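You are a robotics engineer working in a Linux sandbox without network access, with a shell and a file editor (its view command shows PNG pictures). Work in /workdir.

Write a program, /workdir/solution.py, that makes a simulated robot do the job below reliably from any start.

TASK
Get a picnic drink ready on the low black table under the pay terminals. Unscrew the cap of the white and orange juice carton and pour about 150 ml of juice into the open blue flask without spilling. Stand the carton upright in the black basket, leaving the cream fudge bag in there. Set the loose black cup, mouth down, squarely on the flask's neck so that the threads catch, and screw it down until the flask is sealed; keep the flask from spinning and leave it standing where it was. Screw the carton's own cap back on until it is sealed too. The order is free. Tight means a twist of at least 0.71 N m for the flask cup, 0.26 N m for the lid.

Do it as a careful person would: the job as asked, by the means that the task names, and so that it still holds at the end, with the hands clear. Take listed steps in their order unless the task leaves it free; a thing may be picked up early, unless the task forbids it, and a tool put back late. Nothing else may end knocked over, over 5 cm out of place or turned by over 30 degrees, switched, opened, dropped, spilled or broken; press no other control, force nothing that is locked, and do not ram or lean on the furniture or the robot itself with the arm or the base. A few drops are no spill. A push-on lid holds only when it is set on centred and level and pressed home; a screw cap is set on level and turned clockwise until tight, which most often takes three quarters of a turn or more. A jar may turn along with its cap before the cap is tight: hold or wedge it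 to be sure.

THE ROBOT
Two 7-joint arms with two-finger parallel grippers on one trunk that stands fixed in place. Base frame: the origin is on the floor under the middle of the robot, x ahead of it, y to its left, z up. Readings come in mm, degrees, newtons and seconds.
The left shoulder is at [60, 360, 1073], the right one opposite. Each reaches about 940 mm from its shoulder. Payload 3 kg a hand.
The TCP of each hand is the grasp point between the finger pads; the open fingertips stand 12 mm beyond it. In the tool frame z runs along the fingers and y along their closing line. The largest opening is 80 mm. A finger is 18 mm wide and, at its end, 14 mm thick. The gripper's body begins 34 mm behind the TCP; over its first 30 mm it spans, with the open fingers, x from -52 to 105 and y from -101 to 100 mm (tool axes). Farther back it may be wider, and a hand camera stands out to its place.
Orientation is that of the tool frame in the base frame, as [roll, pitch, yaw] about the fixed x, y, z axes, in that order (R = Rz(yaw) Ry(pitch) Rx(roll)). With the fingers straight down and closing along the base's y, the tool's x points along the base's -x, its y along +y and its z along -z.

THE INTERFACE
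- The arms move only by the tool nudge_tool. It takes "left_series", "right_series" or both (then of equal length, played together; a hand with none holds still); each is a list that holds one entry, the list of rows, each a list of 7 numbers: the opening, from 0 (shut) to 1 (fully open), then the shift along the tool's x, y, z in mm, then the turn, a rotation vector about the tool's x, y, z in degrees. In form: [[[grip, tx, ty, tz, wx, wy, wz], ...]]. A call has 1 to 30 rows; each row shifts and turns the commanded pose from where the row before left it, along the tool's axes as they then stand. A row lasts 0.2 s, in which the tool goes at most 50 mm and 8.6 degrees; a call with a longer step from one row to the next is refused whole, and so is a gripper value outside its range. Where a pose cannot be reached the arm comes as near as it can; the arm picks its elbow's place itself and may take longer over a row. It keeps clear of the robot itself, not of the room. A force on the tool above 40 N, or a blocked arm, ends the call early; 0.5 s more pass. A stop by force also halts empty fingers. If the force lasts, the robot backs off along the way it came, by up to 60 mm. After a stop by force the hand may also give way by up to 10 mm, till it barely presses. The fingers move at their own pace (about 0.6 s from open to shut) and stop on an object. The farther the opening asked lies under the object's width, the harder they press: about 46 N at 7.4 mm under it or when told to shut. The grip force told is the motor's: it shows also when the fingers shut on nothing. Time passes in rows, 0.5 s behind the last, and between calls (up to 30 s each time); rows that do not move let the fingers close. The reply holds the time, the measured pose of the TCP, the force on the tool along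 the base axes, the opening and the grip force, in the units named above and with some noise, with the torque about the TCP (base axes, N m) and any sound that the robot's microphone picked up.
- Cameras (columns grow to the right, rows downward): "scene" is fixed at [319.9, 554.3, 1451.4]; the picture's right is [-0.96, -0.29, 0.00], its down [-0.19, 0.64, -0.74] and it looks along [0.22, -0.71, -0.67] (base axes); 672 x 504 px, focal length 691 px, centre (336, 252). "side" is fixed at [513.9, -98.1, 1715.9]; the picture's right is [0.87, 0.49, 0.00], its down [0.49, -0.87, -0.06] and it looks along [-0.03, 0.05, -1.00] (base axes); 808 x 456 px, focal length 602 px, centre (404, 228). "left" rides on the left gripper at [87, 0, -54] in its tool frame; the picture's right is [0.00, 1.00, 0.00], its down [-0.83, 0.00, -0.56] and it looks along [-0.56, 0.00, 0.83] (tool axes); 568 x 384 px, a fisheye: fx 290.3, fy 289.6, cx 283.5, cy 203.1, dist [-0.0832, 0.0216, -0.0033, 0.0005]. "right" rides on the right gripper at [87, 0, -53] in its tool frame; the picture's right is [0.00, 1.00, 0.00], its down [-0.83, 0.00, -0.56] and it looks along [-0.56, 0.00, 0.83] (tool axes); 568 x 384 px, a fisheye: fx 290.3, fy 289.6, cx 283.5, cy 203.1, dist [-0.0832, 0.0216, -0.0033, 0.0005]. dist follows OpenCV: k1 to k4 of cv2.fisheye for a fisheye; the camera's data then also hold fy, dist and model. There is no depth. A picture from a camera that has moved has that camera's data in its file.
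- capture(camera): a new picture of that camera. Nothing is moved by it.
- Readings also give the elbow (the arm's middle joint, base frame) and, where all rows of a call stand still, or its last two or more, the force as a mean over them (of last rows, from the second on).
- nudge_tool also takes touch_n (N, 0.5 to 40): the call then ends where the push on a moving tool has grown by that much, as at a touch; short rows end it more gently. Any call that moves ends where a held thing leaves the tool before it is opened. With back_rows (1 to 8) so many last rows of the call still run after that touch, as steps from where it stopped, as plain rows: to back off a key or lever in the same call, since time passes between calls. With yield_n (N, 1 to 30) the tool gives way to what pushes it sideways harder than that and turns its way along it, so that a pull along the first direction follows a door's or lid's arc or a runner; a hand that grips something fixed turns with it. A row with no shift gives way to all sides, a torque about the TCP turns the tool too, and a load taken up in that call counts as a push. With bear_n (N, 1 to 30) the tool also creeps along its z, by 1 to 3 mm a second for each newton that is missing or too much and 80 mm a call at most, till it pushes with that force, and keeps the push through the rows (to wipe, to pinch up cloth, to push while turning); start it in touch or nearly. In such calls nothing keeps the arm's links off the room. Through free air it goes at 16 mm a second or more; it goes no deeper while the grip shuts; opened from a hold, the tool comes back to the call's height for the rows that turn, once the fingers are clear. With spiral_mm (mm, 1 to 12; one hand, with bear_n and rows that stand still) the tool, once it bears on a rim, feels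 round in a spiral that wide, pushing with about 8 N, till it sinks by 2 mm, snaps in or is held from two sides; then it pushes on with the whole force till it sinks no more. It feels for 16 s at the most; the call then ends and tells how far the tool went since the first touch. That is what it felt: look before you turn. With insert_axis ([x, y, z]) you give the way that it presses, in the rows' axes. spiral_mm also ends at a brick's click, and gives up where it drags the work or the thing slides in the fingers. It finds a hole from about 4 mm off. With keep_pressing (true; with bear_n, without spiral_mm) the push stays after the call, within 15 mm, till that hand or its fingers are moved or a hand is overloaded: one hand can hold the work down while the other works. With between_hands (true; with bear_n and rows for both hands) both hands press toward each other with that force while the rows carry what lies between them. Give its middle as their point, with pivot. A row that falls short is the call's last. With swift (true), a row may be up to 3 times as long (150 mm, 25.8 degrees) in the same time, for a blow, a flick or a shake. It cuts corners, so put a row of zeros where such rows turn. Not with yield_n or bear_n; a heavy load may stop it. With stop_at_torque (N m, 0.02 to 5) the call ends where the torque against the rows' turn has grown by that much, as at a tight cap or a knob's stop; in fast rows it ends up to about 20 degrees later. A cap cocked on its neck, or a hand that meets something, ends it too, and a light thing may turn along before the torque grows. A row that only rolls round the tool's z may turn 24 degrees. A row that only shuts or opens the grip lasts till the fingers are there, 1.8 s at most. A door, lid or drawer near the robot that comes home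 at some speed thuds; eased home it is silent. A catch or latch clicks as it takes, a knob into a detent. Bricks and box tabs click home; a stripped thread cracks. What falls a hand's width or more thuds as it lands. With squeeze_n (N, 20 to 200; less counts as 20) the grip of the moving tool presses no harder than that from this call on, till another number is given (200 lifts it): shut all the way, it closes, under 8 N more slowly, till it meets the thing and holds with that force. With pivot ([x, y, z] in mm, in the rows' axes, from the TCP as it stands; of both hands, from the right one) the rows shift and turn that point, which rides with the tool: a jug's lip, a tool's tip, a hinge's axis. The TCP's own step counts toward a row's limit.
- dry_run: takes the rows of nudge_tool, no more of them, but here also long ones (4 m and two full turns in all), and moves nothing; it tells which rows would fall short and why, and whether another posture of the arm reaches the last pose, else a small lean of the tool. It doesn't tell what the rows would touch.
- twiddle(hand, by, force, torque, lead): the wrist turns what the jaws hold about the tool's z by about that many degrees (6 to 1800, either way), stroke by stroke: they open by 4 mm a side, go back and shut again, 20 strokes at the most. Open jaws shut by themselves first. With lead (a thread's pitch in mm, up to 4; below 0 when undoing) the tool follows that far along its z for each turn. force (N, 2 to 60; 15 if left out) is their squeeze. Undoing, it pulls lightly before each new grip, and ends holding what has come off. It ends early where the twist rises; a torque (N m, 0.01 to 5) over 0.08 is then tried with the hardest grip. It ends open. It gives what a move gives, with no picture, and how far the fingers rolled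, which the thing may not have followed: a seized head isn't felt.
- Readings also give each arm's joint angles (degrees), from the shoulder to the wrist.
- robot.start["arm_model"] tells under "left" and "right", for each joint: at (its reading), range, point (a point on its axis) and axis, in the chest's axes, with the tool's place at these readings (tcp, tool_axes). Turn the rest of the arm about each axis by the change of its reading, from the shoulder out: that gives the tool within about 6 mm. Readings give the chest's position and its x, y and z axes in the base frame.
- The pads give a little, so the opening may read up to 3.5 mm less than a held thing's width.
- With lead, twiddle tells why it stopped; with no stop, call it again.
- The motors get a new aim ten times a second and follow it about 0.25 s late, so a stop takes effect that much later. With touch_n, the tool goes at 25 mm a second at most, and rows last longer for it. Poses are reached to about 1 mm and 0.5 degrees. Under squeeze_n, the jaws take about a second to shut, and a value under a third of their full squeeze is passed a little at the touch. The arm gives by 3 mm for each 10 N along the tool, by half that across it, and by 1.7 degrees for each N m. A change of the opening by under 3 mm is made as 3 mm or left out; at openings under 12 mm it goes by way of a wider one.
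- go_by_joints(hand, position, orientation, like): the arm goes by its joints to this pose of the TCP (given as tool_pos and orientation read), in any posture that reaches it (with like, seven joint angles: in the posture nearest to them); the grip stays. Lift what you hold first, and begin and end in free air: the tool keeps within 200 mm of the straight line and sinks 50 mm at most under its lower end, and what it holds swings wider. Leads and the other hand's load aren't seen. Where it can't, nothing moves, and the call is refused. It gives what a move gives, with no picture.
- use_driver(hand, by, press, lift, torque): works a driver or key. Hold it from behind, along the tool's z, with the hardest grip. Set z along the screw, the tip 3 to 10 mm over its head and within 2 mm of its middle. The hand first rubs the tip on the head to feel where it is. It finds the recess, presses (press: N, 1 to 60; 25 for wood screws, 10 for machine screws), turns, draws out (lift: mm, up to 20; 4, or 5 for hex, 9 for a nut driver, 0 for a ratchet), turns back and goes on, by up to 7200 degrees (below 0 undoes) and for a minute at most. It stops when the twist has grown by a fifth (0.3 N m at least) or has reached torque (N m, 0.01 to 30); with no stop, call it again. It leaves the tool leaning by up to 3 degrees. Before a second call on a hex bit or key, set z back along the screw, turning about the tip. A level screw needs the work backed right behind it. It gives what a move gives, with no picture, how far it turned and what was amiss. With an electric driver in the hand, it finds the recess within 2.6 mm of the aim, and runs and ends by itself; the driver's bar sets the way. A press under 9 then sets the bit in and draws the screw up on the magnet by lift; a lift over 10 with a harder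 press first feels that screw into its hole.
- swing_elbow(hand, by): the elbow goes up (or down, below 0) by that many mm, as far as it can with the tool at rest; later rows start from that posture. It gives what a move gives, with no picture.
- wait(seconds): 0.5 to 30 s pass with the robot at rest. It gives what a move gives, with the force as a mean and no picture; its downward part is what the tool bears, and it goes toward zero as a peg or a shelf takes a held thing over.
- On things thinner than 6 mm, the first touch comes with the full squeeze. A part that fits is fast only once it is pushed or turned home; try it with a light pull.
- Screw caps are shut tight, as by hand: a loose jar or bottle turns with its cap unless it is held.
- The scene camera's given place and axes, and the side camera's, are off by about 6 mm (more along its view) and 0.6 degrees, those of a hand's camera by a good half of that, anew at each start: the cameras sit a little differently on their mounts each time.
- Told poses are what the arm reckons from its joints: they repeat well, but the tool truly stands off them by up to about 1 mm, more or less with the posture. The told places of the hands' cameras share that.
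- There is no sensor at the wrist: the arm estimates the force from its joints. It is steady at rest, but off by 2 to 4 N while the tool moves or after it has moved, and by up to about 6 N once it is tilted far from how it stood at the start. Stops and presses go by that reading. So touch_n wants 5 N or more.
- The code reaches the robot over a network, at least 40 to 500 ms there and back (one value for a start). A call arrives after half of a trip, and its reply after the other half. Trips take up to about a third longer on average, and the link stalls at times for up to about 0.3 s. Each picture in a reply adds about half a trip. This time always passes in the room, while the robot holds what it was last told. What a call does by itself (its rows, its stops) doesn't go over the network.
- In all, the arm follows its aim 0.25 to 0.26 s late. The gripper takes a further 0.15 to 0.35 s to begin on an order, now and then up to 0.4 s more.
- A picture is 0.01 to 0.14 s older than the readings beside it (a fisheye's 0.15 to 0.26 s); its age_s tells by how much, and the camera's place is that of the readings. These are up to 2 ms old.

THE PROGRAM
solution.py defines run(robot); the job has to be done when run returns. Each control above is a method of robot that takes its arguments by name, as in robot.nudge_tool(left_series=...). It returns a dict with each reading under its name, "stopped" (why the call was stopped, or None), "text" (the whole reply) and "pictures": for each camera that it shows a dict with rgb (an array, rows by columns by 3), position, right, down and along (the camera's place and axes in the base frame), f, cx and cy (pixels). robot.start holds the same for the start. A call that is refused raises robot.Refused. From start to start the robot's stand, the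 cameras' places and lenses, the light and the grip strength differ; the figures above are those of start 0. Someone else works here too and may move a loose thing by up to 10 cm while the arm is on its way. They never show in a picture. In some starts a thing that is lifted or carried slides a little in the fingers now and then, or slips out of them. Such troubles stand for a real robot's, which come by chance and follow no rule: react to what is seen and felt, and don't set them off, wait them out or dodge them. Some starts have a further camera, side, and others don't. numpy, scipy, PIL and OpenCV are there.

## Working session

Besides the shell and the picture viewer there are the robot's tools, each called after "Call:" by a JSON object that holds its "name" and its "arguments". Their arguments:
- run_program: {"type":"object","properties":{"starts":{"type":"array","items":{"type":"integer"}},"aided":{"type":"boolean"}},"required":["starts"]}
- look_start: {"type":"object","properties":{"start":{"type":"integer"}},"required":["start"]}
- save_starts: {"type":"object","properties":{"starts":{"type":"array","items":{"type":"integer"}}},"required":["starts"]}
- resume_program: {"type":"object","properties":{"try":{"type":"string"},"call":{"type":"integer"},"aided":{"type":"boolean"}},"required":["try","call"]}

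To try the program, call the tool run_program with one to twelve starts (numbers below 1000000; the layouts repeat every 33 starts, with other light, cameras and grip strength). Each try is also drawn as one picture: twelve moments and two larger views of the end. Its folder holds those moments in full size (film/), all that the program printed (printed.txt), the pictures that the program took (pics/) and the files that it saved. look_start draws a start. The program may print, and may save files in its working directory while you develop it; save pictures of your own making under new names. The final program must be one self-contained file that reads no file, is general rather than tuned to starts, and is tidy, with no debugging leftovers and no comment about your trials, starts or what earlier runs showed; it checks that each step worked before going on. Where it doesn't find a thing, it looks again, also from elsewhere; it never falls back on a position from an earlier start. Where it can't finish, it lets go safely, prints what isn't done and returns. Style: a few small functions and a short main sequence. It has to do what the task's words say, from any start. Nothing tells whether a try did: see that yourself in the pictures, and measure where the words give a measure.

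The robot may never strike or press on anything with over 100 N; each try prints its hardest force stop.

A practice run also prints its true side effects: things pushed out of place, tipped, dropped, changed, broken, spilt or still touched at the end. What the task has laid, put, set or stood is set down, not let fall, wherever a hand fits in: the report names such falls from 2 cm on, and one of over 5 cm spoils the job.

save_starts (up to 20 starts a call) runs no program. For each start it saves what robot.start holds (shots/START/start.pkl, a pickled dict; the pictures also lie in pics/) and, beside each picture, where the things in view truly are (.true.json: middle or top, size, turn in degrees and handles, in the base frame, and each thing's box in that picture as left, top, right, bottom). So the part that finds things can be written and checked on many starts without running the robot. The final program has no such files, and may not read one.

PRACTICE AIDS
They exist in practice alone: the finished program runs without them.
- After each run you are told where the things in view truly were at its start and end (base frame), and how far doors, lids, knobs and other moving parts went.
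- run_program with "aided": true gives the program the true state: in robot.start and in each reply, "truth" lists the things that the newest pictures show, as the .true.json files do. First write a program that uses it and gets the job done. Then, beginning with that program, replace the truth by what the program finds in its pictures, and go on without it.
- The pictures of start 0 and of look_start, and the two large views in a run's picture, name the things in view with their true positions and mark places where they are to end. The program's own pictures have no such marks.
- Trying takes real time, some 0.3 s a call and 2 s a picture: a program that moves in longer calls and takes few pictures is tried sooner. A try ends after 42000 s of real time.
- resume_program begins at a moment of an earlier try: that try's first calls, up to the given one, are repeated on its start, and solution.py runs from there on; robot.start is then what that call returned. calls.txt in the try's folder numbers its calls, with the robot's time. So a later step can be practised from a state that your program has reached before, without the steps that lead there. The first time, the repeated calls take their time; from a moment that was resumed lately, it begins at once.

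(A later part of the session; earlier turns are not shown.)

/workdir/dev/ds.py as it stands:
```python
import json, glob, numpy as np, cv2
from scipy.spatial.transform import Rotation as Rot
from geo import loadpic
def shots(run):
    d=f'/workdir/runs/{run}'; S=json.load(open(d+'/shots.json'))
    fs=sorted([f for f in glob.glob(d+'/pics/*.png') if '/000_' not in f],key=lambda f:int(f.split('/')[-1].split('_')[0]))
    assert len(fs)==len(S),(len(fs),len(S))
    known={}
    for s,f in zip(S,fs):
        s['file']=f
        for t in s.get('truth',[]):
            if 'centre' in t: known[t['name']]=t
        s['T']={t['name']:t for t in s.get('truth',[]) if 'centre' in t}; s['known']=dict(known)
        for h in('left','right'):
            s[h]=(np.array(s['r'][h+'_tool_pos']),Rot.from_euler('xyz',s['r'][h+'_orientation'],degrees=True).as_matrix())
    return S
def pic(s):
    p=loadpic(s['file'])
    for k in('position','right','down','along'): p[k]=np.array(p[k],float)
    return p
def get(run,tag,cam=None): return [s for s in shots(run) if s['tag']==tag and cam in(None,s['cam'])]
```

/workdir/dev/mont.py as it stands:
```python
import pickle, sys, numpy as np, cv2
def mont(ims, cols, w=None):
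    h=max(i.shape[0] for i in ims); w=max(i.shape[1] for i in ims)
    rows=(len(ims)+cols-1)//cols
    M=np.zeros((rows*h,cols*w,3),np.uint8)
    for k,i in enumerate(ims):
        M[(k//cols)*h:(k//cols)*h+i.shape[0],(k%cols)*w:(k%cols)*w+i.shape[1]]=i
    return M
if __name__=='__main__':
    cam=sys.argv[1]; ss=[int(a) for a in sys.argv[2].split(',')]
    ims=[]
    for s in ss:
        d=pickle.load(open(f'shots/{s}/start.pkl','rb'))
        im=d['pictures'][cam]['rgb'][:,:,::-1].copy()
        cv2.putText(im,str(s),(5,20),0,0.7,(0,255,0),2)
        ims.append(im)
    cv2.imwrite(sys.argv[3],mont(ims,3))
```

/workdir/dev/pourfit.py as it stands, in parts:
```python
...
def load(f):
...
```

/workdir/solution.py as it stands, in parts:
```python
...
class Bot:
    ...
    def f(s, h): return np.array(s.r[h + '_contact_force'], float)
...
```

View /workdir/dev/m1.png

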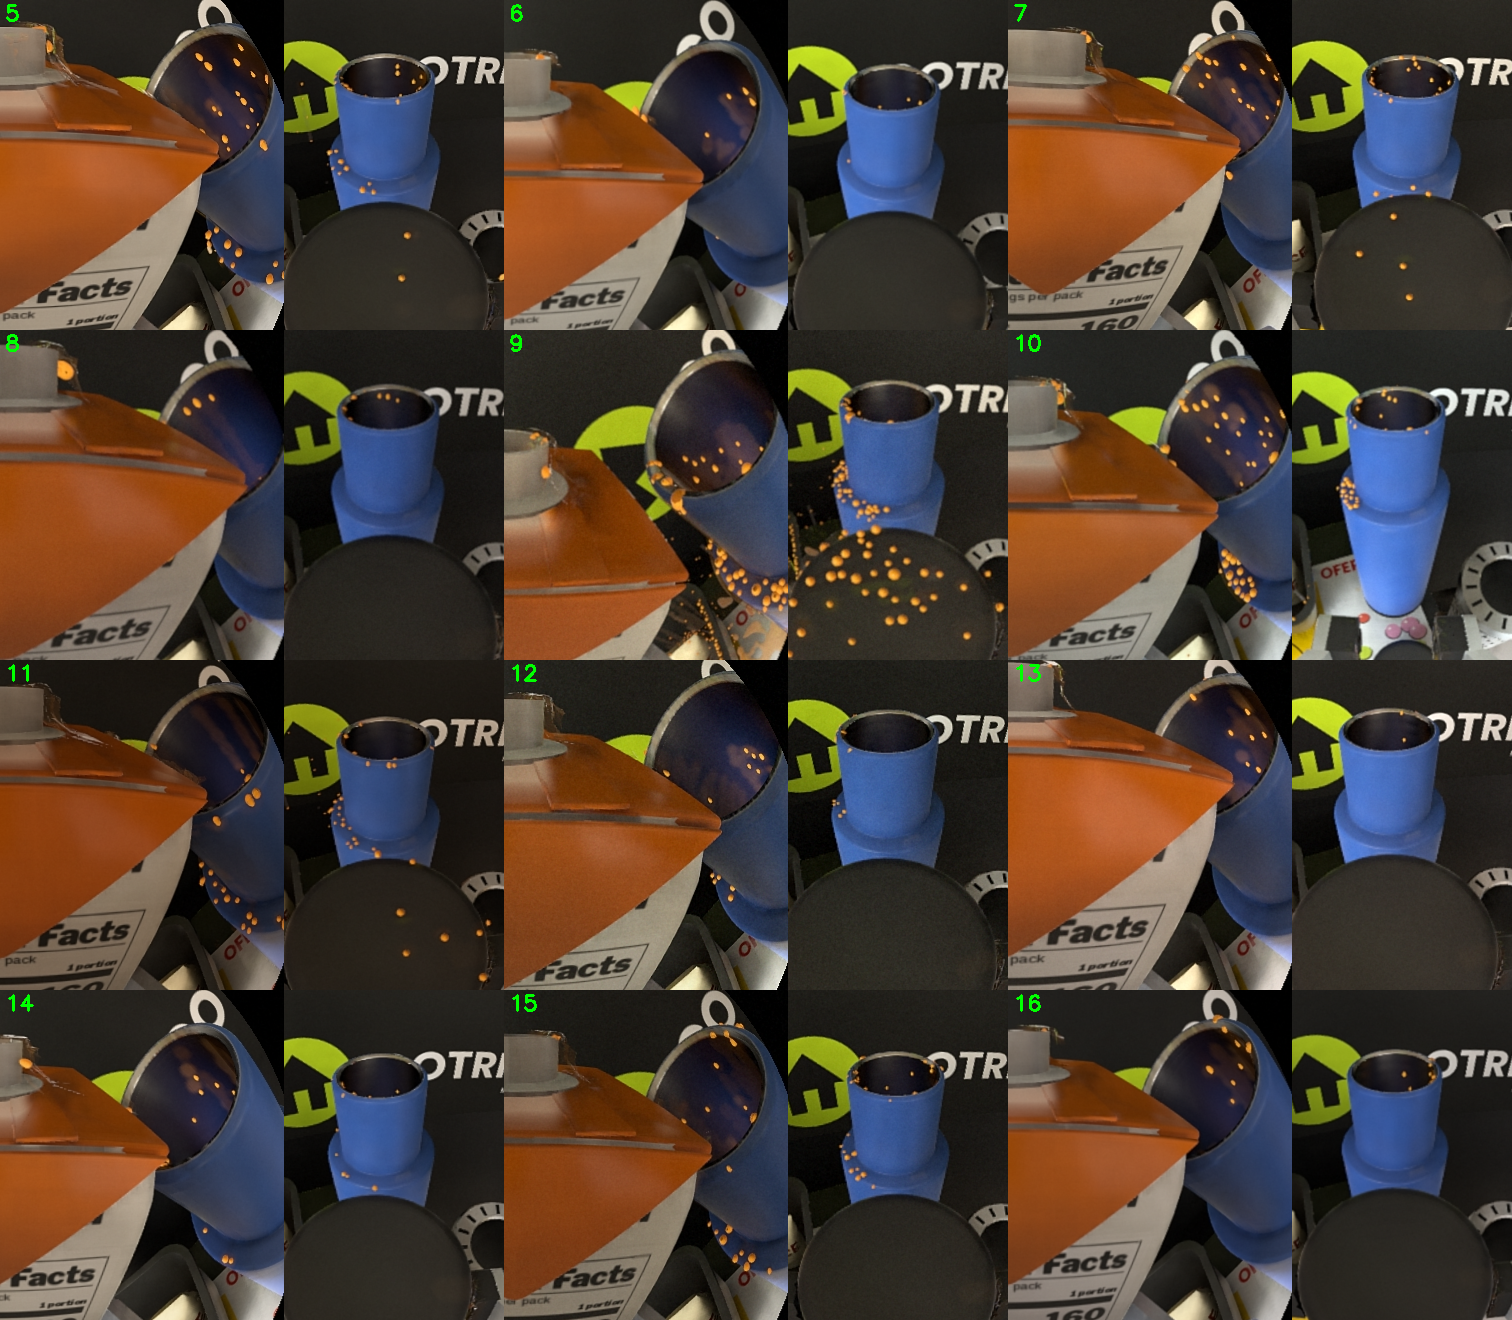

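```bash
cd /workdir/dev; for r in 005_start0 006_start0 007_start0 008_start0 009_start0 010_start3; do echo $r; ls ../runs/$r/pics/*.png | wc -l; grep -n "def at" -A4 ../runs/$r/solution.py | head -8; python -c "
import json
try:
    print([ (s['tag'],s['cam'][0]) for s in json.load(open('../runs/$r/shots.json'))])
except Exception as e: print(e)"; done
```

```text
005_start0
13
[Errno 2] No such file or directory: '../runs/005_start0/shots.json'
006_start0
5
[Errno 2] No such file or directory: '../runs/006_start0/shots.json'
007_start0
13
82:    def at(t):
83-        Rt = Rl @ rot(UP, -t)
84-        return lip - 104 * Rt[:, 0] - 4 * Rt[:, 2] + max(0, 55 - t) * (1.0 * Rl[:, 1] + 0.8 * UP), Rt
85-    b.move('left', [500, 0, 800]); b.move('left', *at(0)); b.show('left')
86-    b.play('left', b.rows('left', [at(t) for t in range(3, 31, 3)]))
[Errno 2] No such file or directory: '../runs/007_start0/shots.json'
008_start0
30
102:    def at(t):
103-        Rt = Rl @ rot(UP, -t)
104-        return lip - 89 * Rt[:, 0] - 4 * Rt[:, 2] + max(0, 60 - t) * 2.5 * Rl[:, 1], Rt
105-    b.wait(1); b.show(Rr, 'before lift')
106-    b.move(Rr, C + [-4, 0, 715], mm=5); b.wait(1); b.show(Rr, 'lift'); see(b, Rr)
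[Errno 2] No such file or directory: '../runs/008_start0/shots.json'
009_start0
29
76:    def at(t, a=6):
77-        Rt = Rl @ rot(UP, -t); s, c = np.sin(np.radians(max(t, 60))), np.cos(np.radians(max(t, 60)))
78-        h = 7 + 14 * c + 34.5 * s + max(0, -a - 14 * s + 34.5 * c + 27.5) * c / s
79-        lip = M + h * UP - (a + max(0, 72 - t) * 2.1) * fw
80-        return lip - 89 * Rt[:, 0] - 4 * Rt[:, 2], Rt
[Errno 2] No such file or directory: '../runs/009_start0/shots.json'
010_start3
47
121:    def at(t, a=13):
122-        Rt = Rl @ rot(UP, t); s, c = np.sin(np.radians(max(t, 60))), np.cos(np.radians(max(t, 60)))
123-        h = 6 + 14 * c + 34.5 * s + max(0, -a - 14 * s + 34.5 * c + 27.5) * c / s + max(0, 55 - t)
124-        return F + (809 + h) * UP - (a + max(0, 65 - t) * 2.1) * fw - 89 * Rt[:, 0] - 8 * Rt[:, 2], Rt
125-    b.move(Rr, p + [0, 0, 125]); b.move(Rr, *at(0)); see(b, Rr); see(b, L); F = xy(b, 'vacuum flask')
--
166:    def at(az, z): return F + [0, 0, z] - 7 * pose(az, 0)[:, 2], pose(az, 20)
167-    p, R = at(-75, zc); b.move(L, p - 60 * R[:, 2], R); see(b, L); b.move(L, p, mm=12); b.show(L); b.jaw(L, 0)
[Errno 2] No such file or directory: '../runs/010_start3/shots.json'
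```

```bash
cd /workdir/dev; grep -n "capture" ../runs/009_start0/calls.txt | cut -c1-80; sed -n 70,110p ../runs/009_start0/solution.py | cut -c1-200; python -c "
import cv2,glob
from mont import mont
fs=[f for f in sorted(glob.glob('../runs/009_start0/pics/*.png')) if '/000' not in f]
print([f.split('/')[-1] for f in fs])
cv2.imwrite('m1.png',mont([cv2.putText(cv2.resize(cv2.imread(f),(568,384)),f.split('/')[-1],(5,20),0,0.7,(0,255,0),2) for f in fs[:16]],4))
"
```

```text
3:3 3.7 s capture
4:4 4.1 s capture
7:7 10.2 s capture
9:9 12.0 s capture
14:14 19.2 s capture
17:17 26.1 s capture
19:19 28.9 s capture
20:20 29.3 s capture
24:24 63.4 s capture
26:26 65.2 s capture
27:27 65.6 s capture
32:32 73.0 s capture
36:36 79.0 s capture
39:39 84.9 s capture
47:47 113.0 s capture
51:51 119.0 s capture
53:53 121.8 s capture
55:55 124.5 s capture
75:75 149.6 s capture
77:77 150.9 s capture
78:78 151.3 s capture
80:80 152.7 s capture
82:82 154.1 s capture
84:84 155.4 s capture
85:85 155.9 s capture
89:89 160.7 s capture
93:93 165.8 s capture
97:97 170.7 s capture
98:98 171.1 s capture
102:102 176.1 s capture
106:106 181.0 s capture
110:110 186.0 s capture
111:111 186.4 s capture
115:115 191.4 s capture
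119:119 196.3 s capture
123:123 201.2 s capture
124:124 201.6 s capture
128:128 206.5 s capture
132:132 211.3 s capture
136:136 216.3 s capture
137:137 216.8 s capture
141:141 221.7 s capture
145:145 226.7 s capture
149:149 231.7 s capture
150:150 232.1 s capture
157:157 244.8 s capture
158:158 245.2 s capture
    def tr(s, *names):
        for n in names: print('   T', {k: v for k, v in s.truth.get(n, {}).items() if k not in ('box', 'size')})

def run(robot):
    b = Bot(robot); L, Rr = 'left', 'right'
    Rl = pose(-15, 0); M = np.array([619, -194, 813.]); fw = -Rl[:, 1]
    def at(t, a=6):
        Rt = Rl @ rot(UP, -t); s, c = np.sin(np.radians(max(t, 60))), np.cos(np.radians(max(t, 60)))
        h = 7 + 14 * c + 34.5 * s + max(0, -a - 14 * s + 34.5 * c + 27.5) * c / s
        lip = M + h * UP - (a + max(0, 72 - t) * 2.1) * fw
        return lip - 89 * Rt[:, 0] - 4 * Rt[:, 2], Rt
    b.move(Rr, *at(0))
    for t0 in range(0, 60, 15):
        b.play(Rr, b.rows(Rr, [at(t) for t in range(t0 + 3, t0 + 16, 3)])); print(t0, b.f(L))
    w0 = []
    for t in range(62, 80, 2):
        b.move(Rr, *at(t)); w0.append(b.f(L)[2]); print(t, b.f(L), b.m(L))
    w0 = np.mean(w0[-3:]); k = 0
    for t in range(80, 100):
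        b.move(Rr, *at(t)); g = (w0 - b.f(L)[2]) / 0.0102
        print(f"{b.r['time_s']:.1f} t{t} ml {g:.0f} fl {b.f(L)} {b.m(L)} {b.p(L)} fr {b.f(Rr)} w {b.w(Rr)}")
        b.pic(L)
        if t % 3 == 0: b.pic(Rr)
        for i in range(2 if t > 83 else 0):
            b.wait(1); g = (w0 - b.mf(L)[2]) / 0.0102; print(f"   {b.r['time_s']:.1f} ml {g:.0f} {b.mf(L)} {b.m(L)}"); b.extra(b.r)
            if g > 140: break
        if g > 140: break
    b.play(Rr, b.rows(Rr, [at(u) for u in np.arange(t - 2, 72, -2)]))
    for i in range(3):
        b.wait(1); print(f"   {b.r['time_s']:.1f} ml {(w0 - b.mf(L)[2]) / 0.0102:.0f}")
    b.pic(L); b.pic(Rr)
['095_left.png', '097_left.png', '098_right.png', '100_left.png', '102_left.png', '104_left.png', '105_right.png', '110_left.png', '114_left.png', '119_left.png', '120_right.png', '124_left.png', '129_left.png', '133_left.png', '134_right.png', '139_left.png', '143_left.png', '148_left.png', '149_right.png', '153_left.png', '158_left.png', '162_left.png', '163_right.png', '167_left.png', '172_left.png', '176_left.png', '177_right.png', '185_left.png', '186_right.png']
```

View /workdir/dev/m1.png

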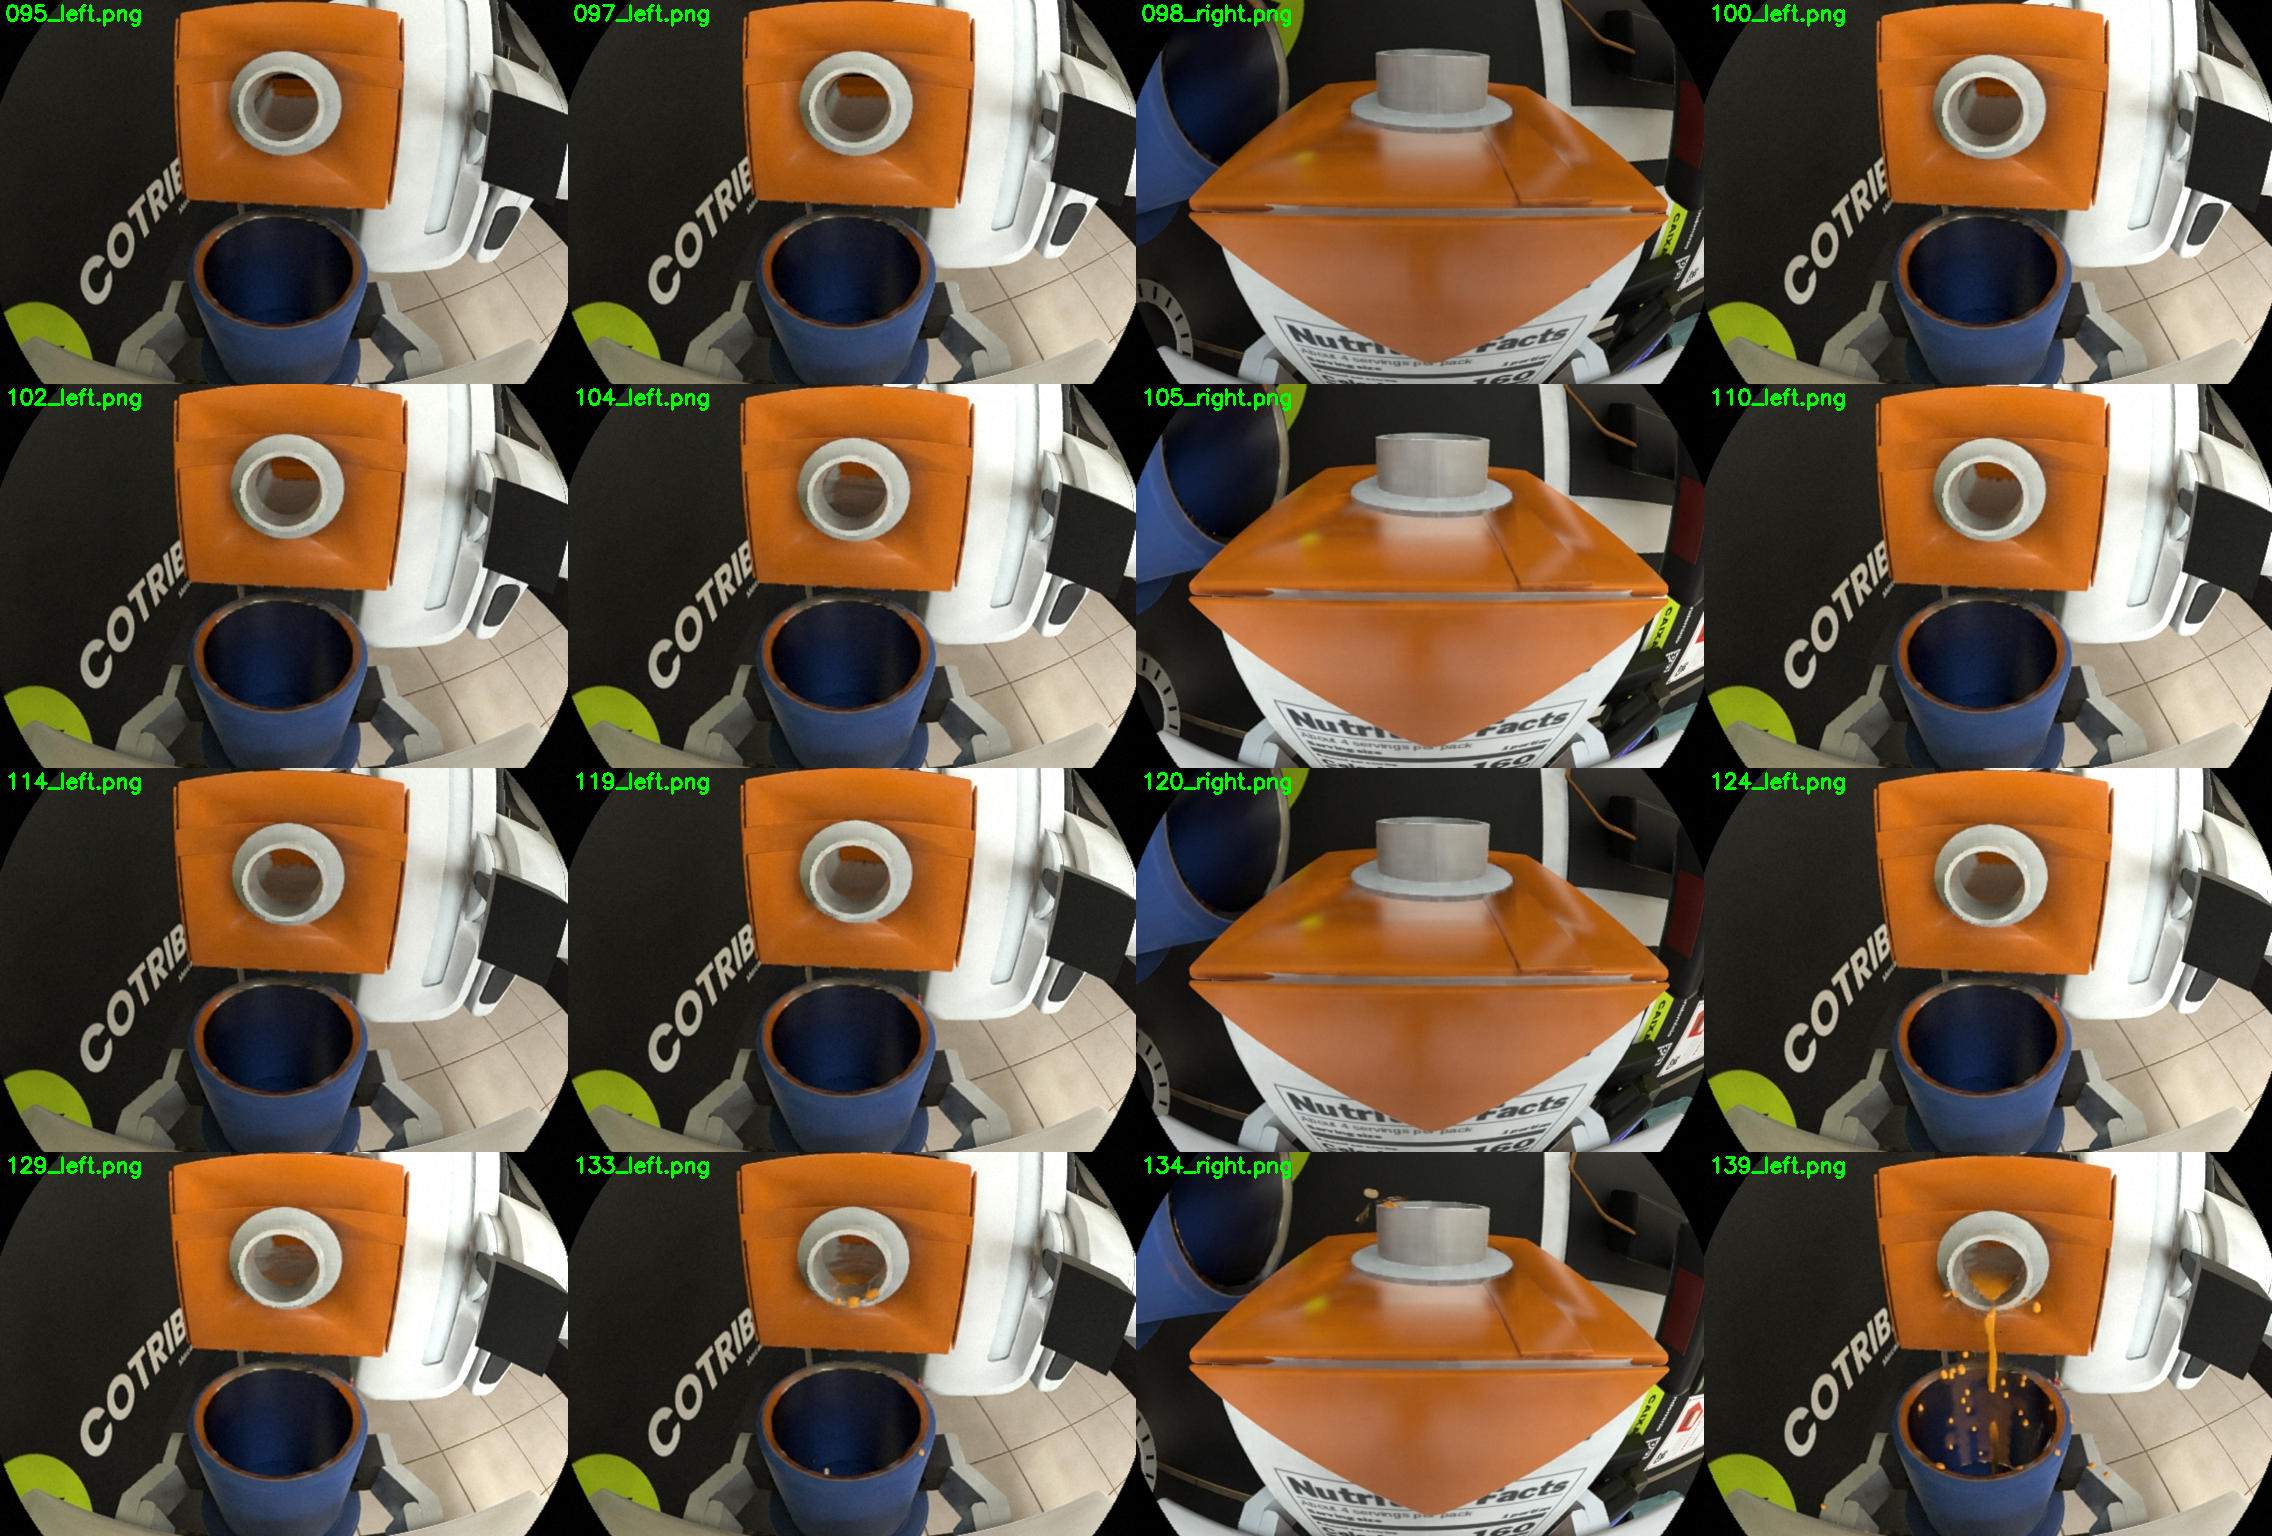

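```bash
cd /workdir/dev; python -c "
import cv2,glob
from mont import mont
fs=['149_right','163_right','177_right','186_right']
a=[cv2.resize(cv2.imread('../runs/009_start0/pics/'+f+'.png')[:200,:330],None,fx=2.2,fy=2.2,interpolation=cv2.INTER_CUBIC) for f in fs]
b=[cv2.resize(cv2.imread('../runs/009_start0/pics/'+f+'.png')[60:384,130:460],(726,600),interpolation=cv2.INTER_CUBIC)[100:540] for f in ['162_left','176_left']]
cv2.imwrite('m1.png',mont(a+b,2))
"; grep -n "t9[0-9]\|ml" ../runs/009_start0/printed.txt | tail -32 | cut -c1-100
```

```text
37:   188.3 ml -85 [ 1.39  4.27 -4.67] [ 0.01 -0.02 -0.21]
38:   190.1 ml -86 [ 1.38  4.25 -4.66] [ 0.01 -0.01 -0.22]
39:191.1 t91 ml -82 fl [ 1.4  4.3 -4.7] [ 0.   -0.01 -0.22] [ 619.1 -192.1  786.1] fr [ 0.3  1.8 -2.
40:   193.3 ml -78 [ 1.36  4.25 -4.74] [ 0.01 -0.01 -0.22]
41:   195.0 ml -75 [ 1.32  4.27 -4.77] [ 0.   -0.01 -0.21]
42:196.0 t92 ml -82 fl [ 1.3  4.3 -4.7] [ 0.01 -0.01 -0.21] [ 619.1 -192.1  786.1] fr [-0.2  1.5 -2.
43:   198.2 ml -67 [ 1.31  4.3  -4.85] [ 0.01 -0.01 -0.22]
44:   199.9 ml -64 [ 1.28  4.31 -4.88] [ 0.01 -0.01 -0.21]
45:200.9 t93 ml -62 fl [ 1.3  4.4 -4.9] [ 0.01  0.   -0.21] [ 619.1 -192.1  786.1] fr [ 0.6  1.4 -2.
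46:   203.4 ml -52 [ 1.32  4.33 -5.  ] [ 0.02  0.   -0.21]
47:   205.2 ml -46 [ 1.32  4.31 -5.06] [ 0.01 -0.01 -0.21]
48:206.2 t94 ml -33 fl [ 1.4  4.2 -5.2] [-0.01 -0.01 -0.21] [ 619.1 -192.1  786. ] fr [ 0.4  1.1 -1.
49:   208.4 ml -31 [ 1.32  4.36 -5.22] [ 0.   -0.01 -0.21]
50:   210.1 ml -22 [ 1.32  4.34 -5.31] [ 0.02 -0.01 -0.2 ]
51:211.1 t95 ml -3 fl [ 1.4  4.3 -5.5] [ 0.03 -0.02 -0.21] [ 619.1 -192.1  786. ] fr [-0.2  1.7 -0.9
52:   213.3 ml -4 [ 1.33  4.29 -5.49] [ 0.02 -0.01 -0.21]
53:   215.0 ml 4 [ 1.36  4.26 -5.57] [ 0.01 -0.02 -0.21]
54:216.0 t96 ml -111 fl [ 2.1  4.2 -4.4] [ 0.06  0.05 -0.19] [ 619.  -192.1  786. ] fr [-0.7  1.7 -1
55:   218.7 ml -94 [ 2.07  4.21 -4.57] [ 0.06  0.06 -0.18]
56:   220.5 ml -87 [ 2.02  4.22 -4.65] [ 0.03  0.06 -0.18]
57:221.4 t97 ml -52 fl [ 2.4  3.8 -5. ] [ 0.03  0.04 -0.26] [ 619.1 -192.1  785.9] fr [-0.9  2.1 -1.
58:   223.6 ml -37 [ 2.45  3.74 -5.16] [ 0.02  0.03 -0.26]
59:   225.4 ml -27 [ 2.44  3.73 -5.26] [ 0.05  0.03 -0.26]
60:226.4 t98 ml -13 fl [ 2.4  3.7 -5.4] [ 0.03  0.04 -0.26] [ 619.1 -192.1  785.8] fr [-1.1  1.7 -1.
61:   228.6 ml -3 [ 2.46  3.74 -5.5 ] [ 0.04  0.04 -0.27]
62:   230.3 ml 8 [ 2.47  3.77 -5.61] [ 0.01  0.03 -0.28]
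63:231.3 t99 ml 16 fl [ 2.5  3.8 -5.7] [ 0.02  0.04 -0.27] [ 619.1 -192.1  785.8] fr [-1.5  1.6 -0.6
64:   234.0 ml 27 [ 2.45  3.8  -5.81] [ 0.02  0.03 -0.26]
65:   235.8 ml 34 [ 2.45  3.83 -5.88] [ 0.02  0.04 -0.27]
66:   241.0 ml 167
67:   242.7 ml 167
68:   244.5 ml 167
```

View /workdir/dev/m1.png

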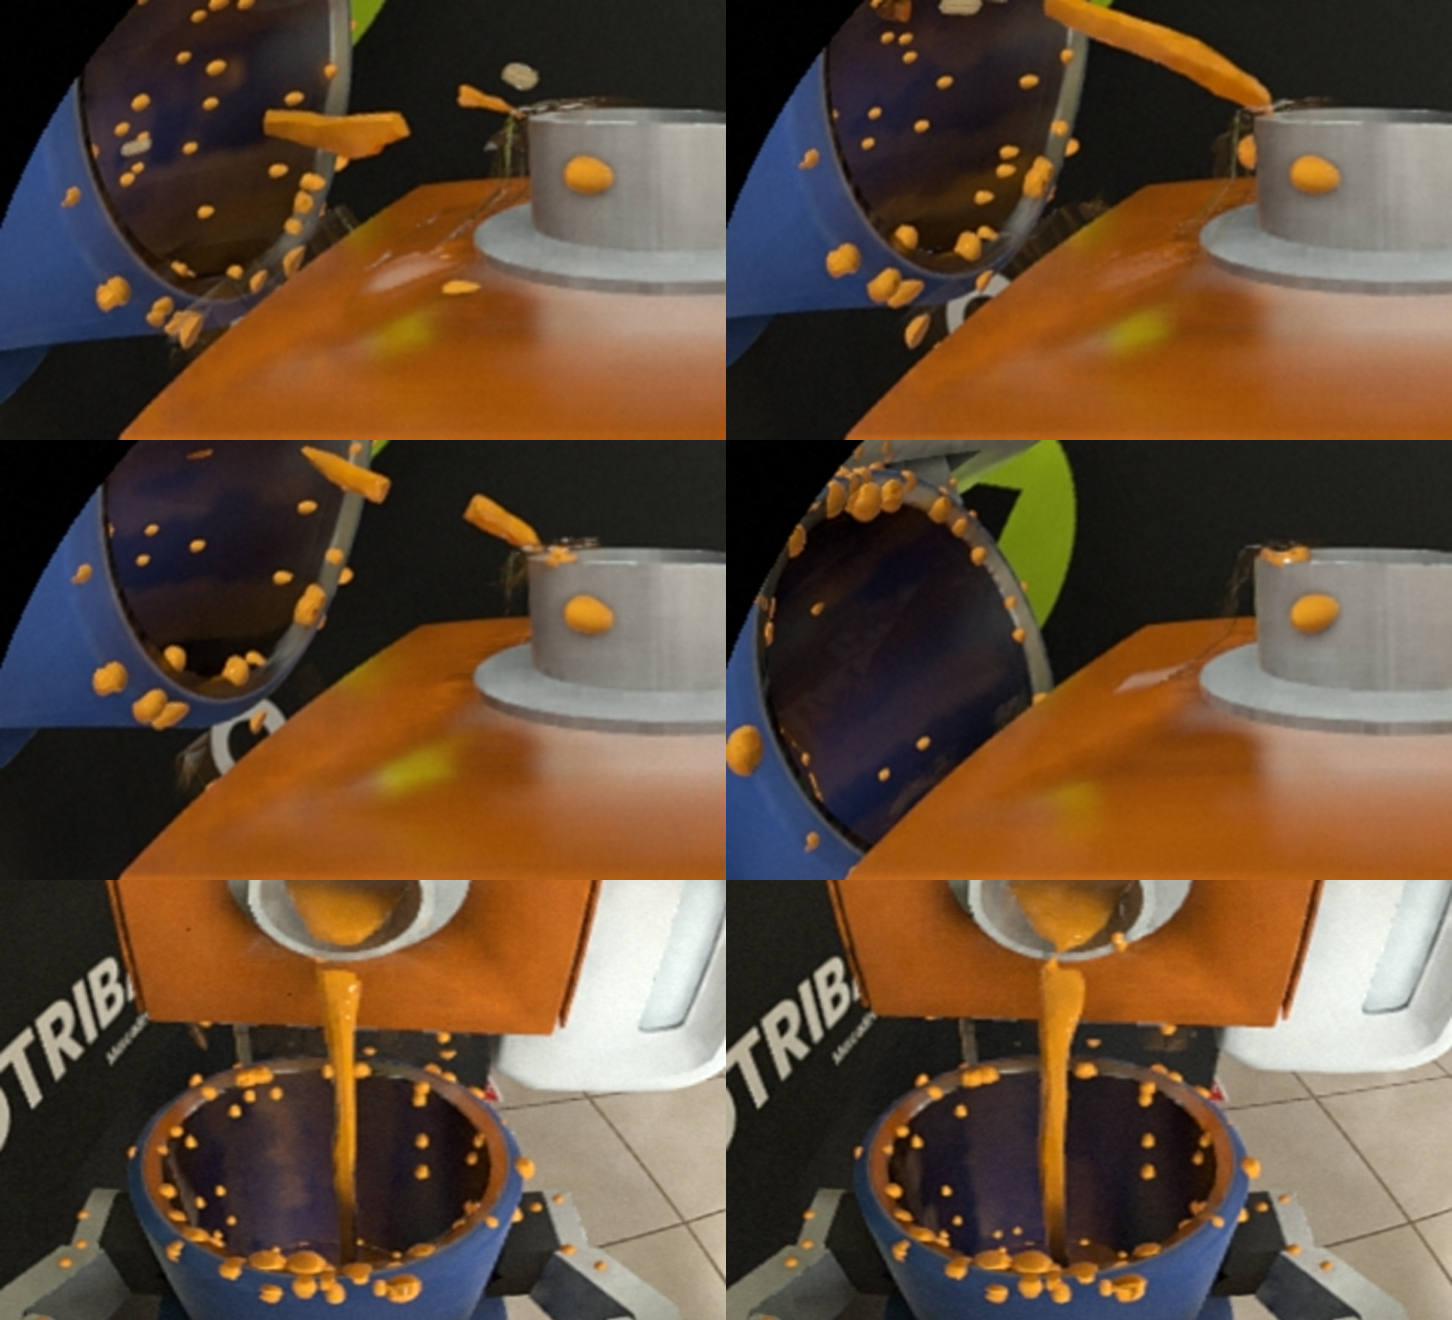

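```bash
cd /workdir/dev; python - <<'E'
from ds import *
from mont import mont
def crop(run,tag,cam,box,s):
    p=pic(get(run,tag,cam)[0]); im=(255*(p['rgb'][:,:,::-1]/255.)**0.7).astype(np.uint8)
    return cv2.resize(im[box[1]:box[3],box[0]:box[2]],None,fx=s,fy=s,interpolation=cv2.INTER_CUBIC)
r='011_start6'
ims=[crop(r,'survey','left',(20,90,260,290),3.3),crop(r,'survey','right',(290,90,530,310),3),crop(r,'level','right',(20,200,400,384),2.1),crop(r,'lid830','left',(170,120,410,340),3),crop(r,'spout840','left',(170,120,410,350),3),crop(r,'basket','left',(110,30,350,250),3)]
cv2.imwrite('m1.png',mont(ims,2))
E
```

```text
(no output)
```

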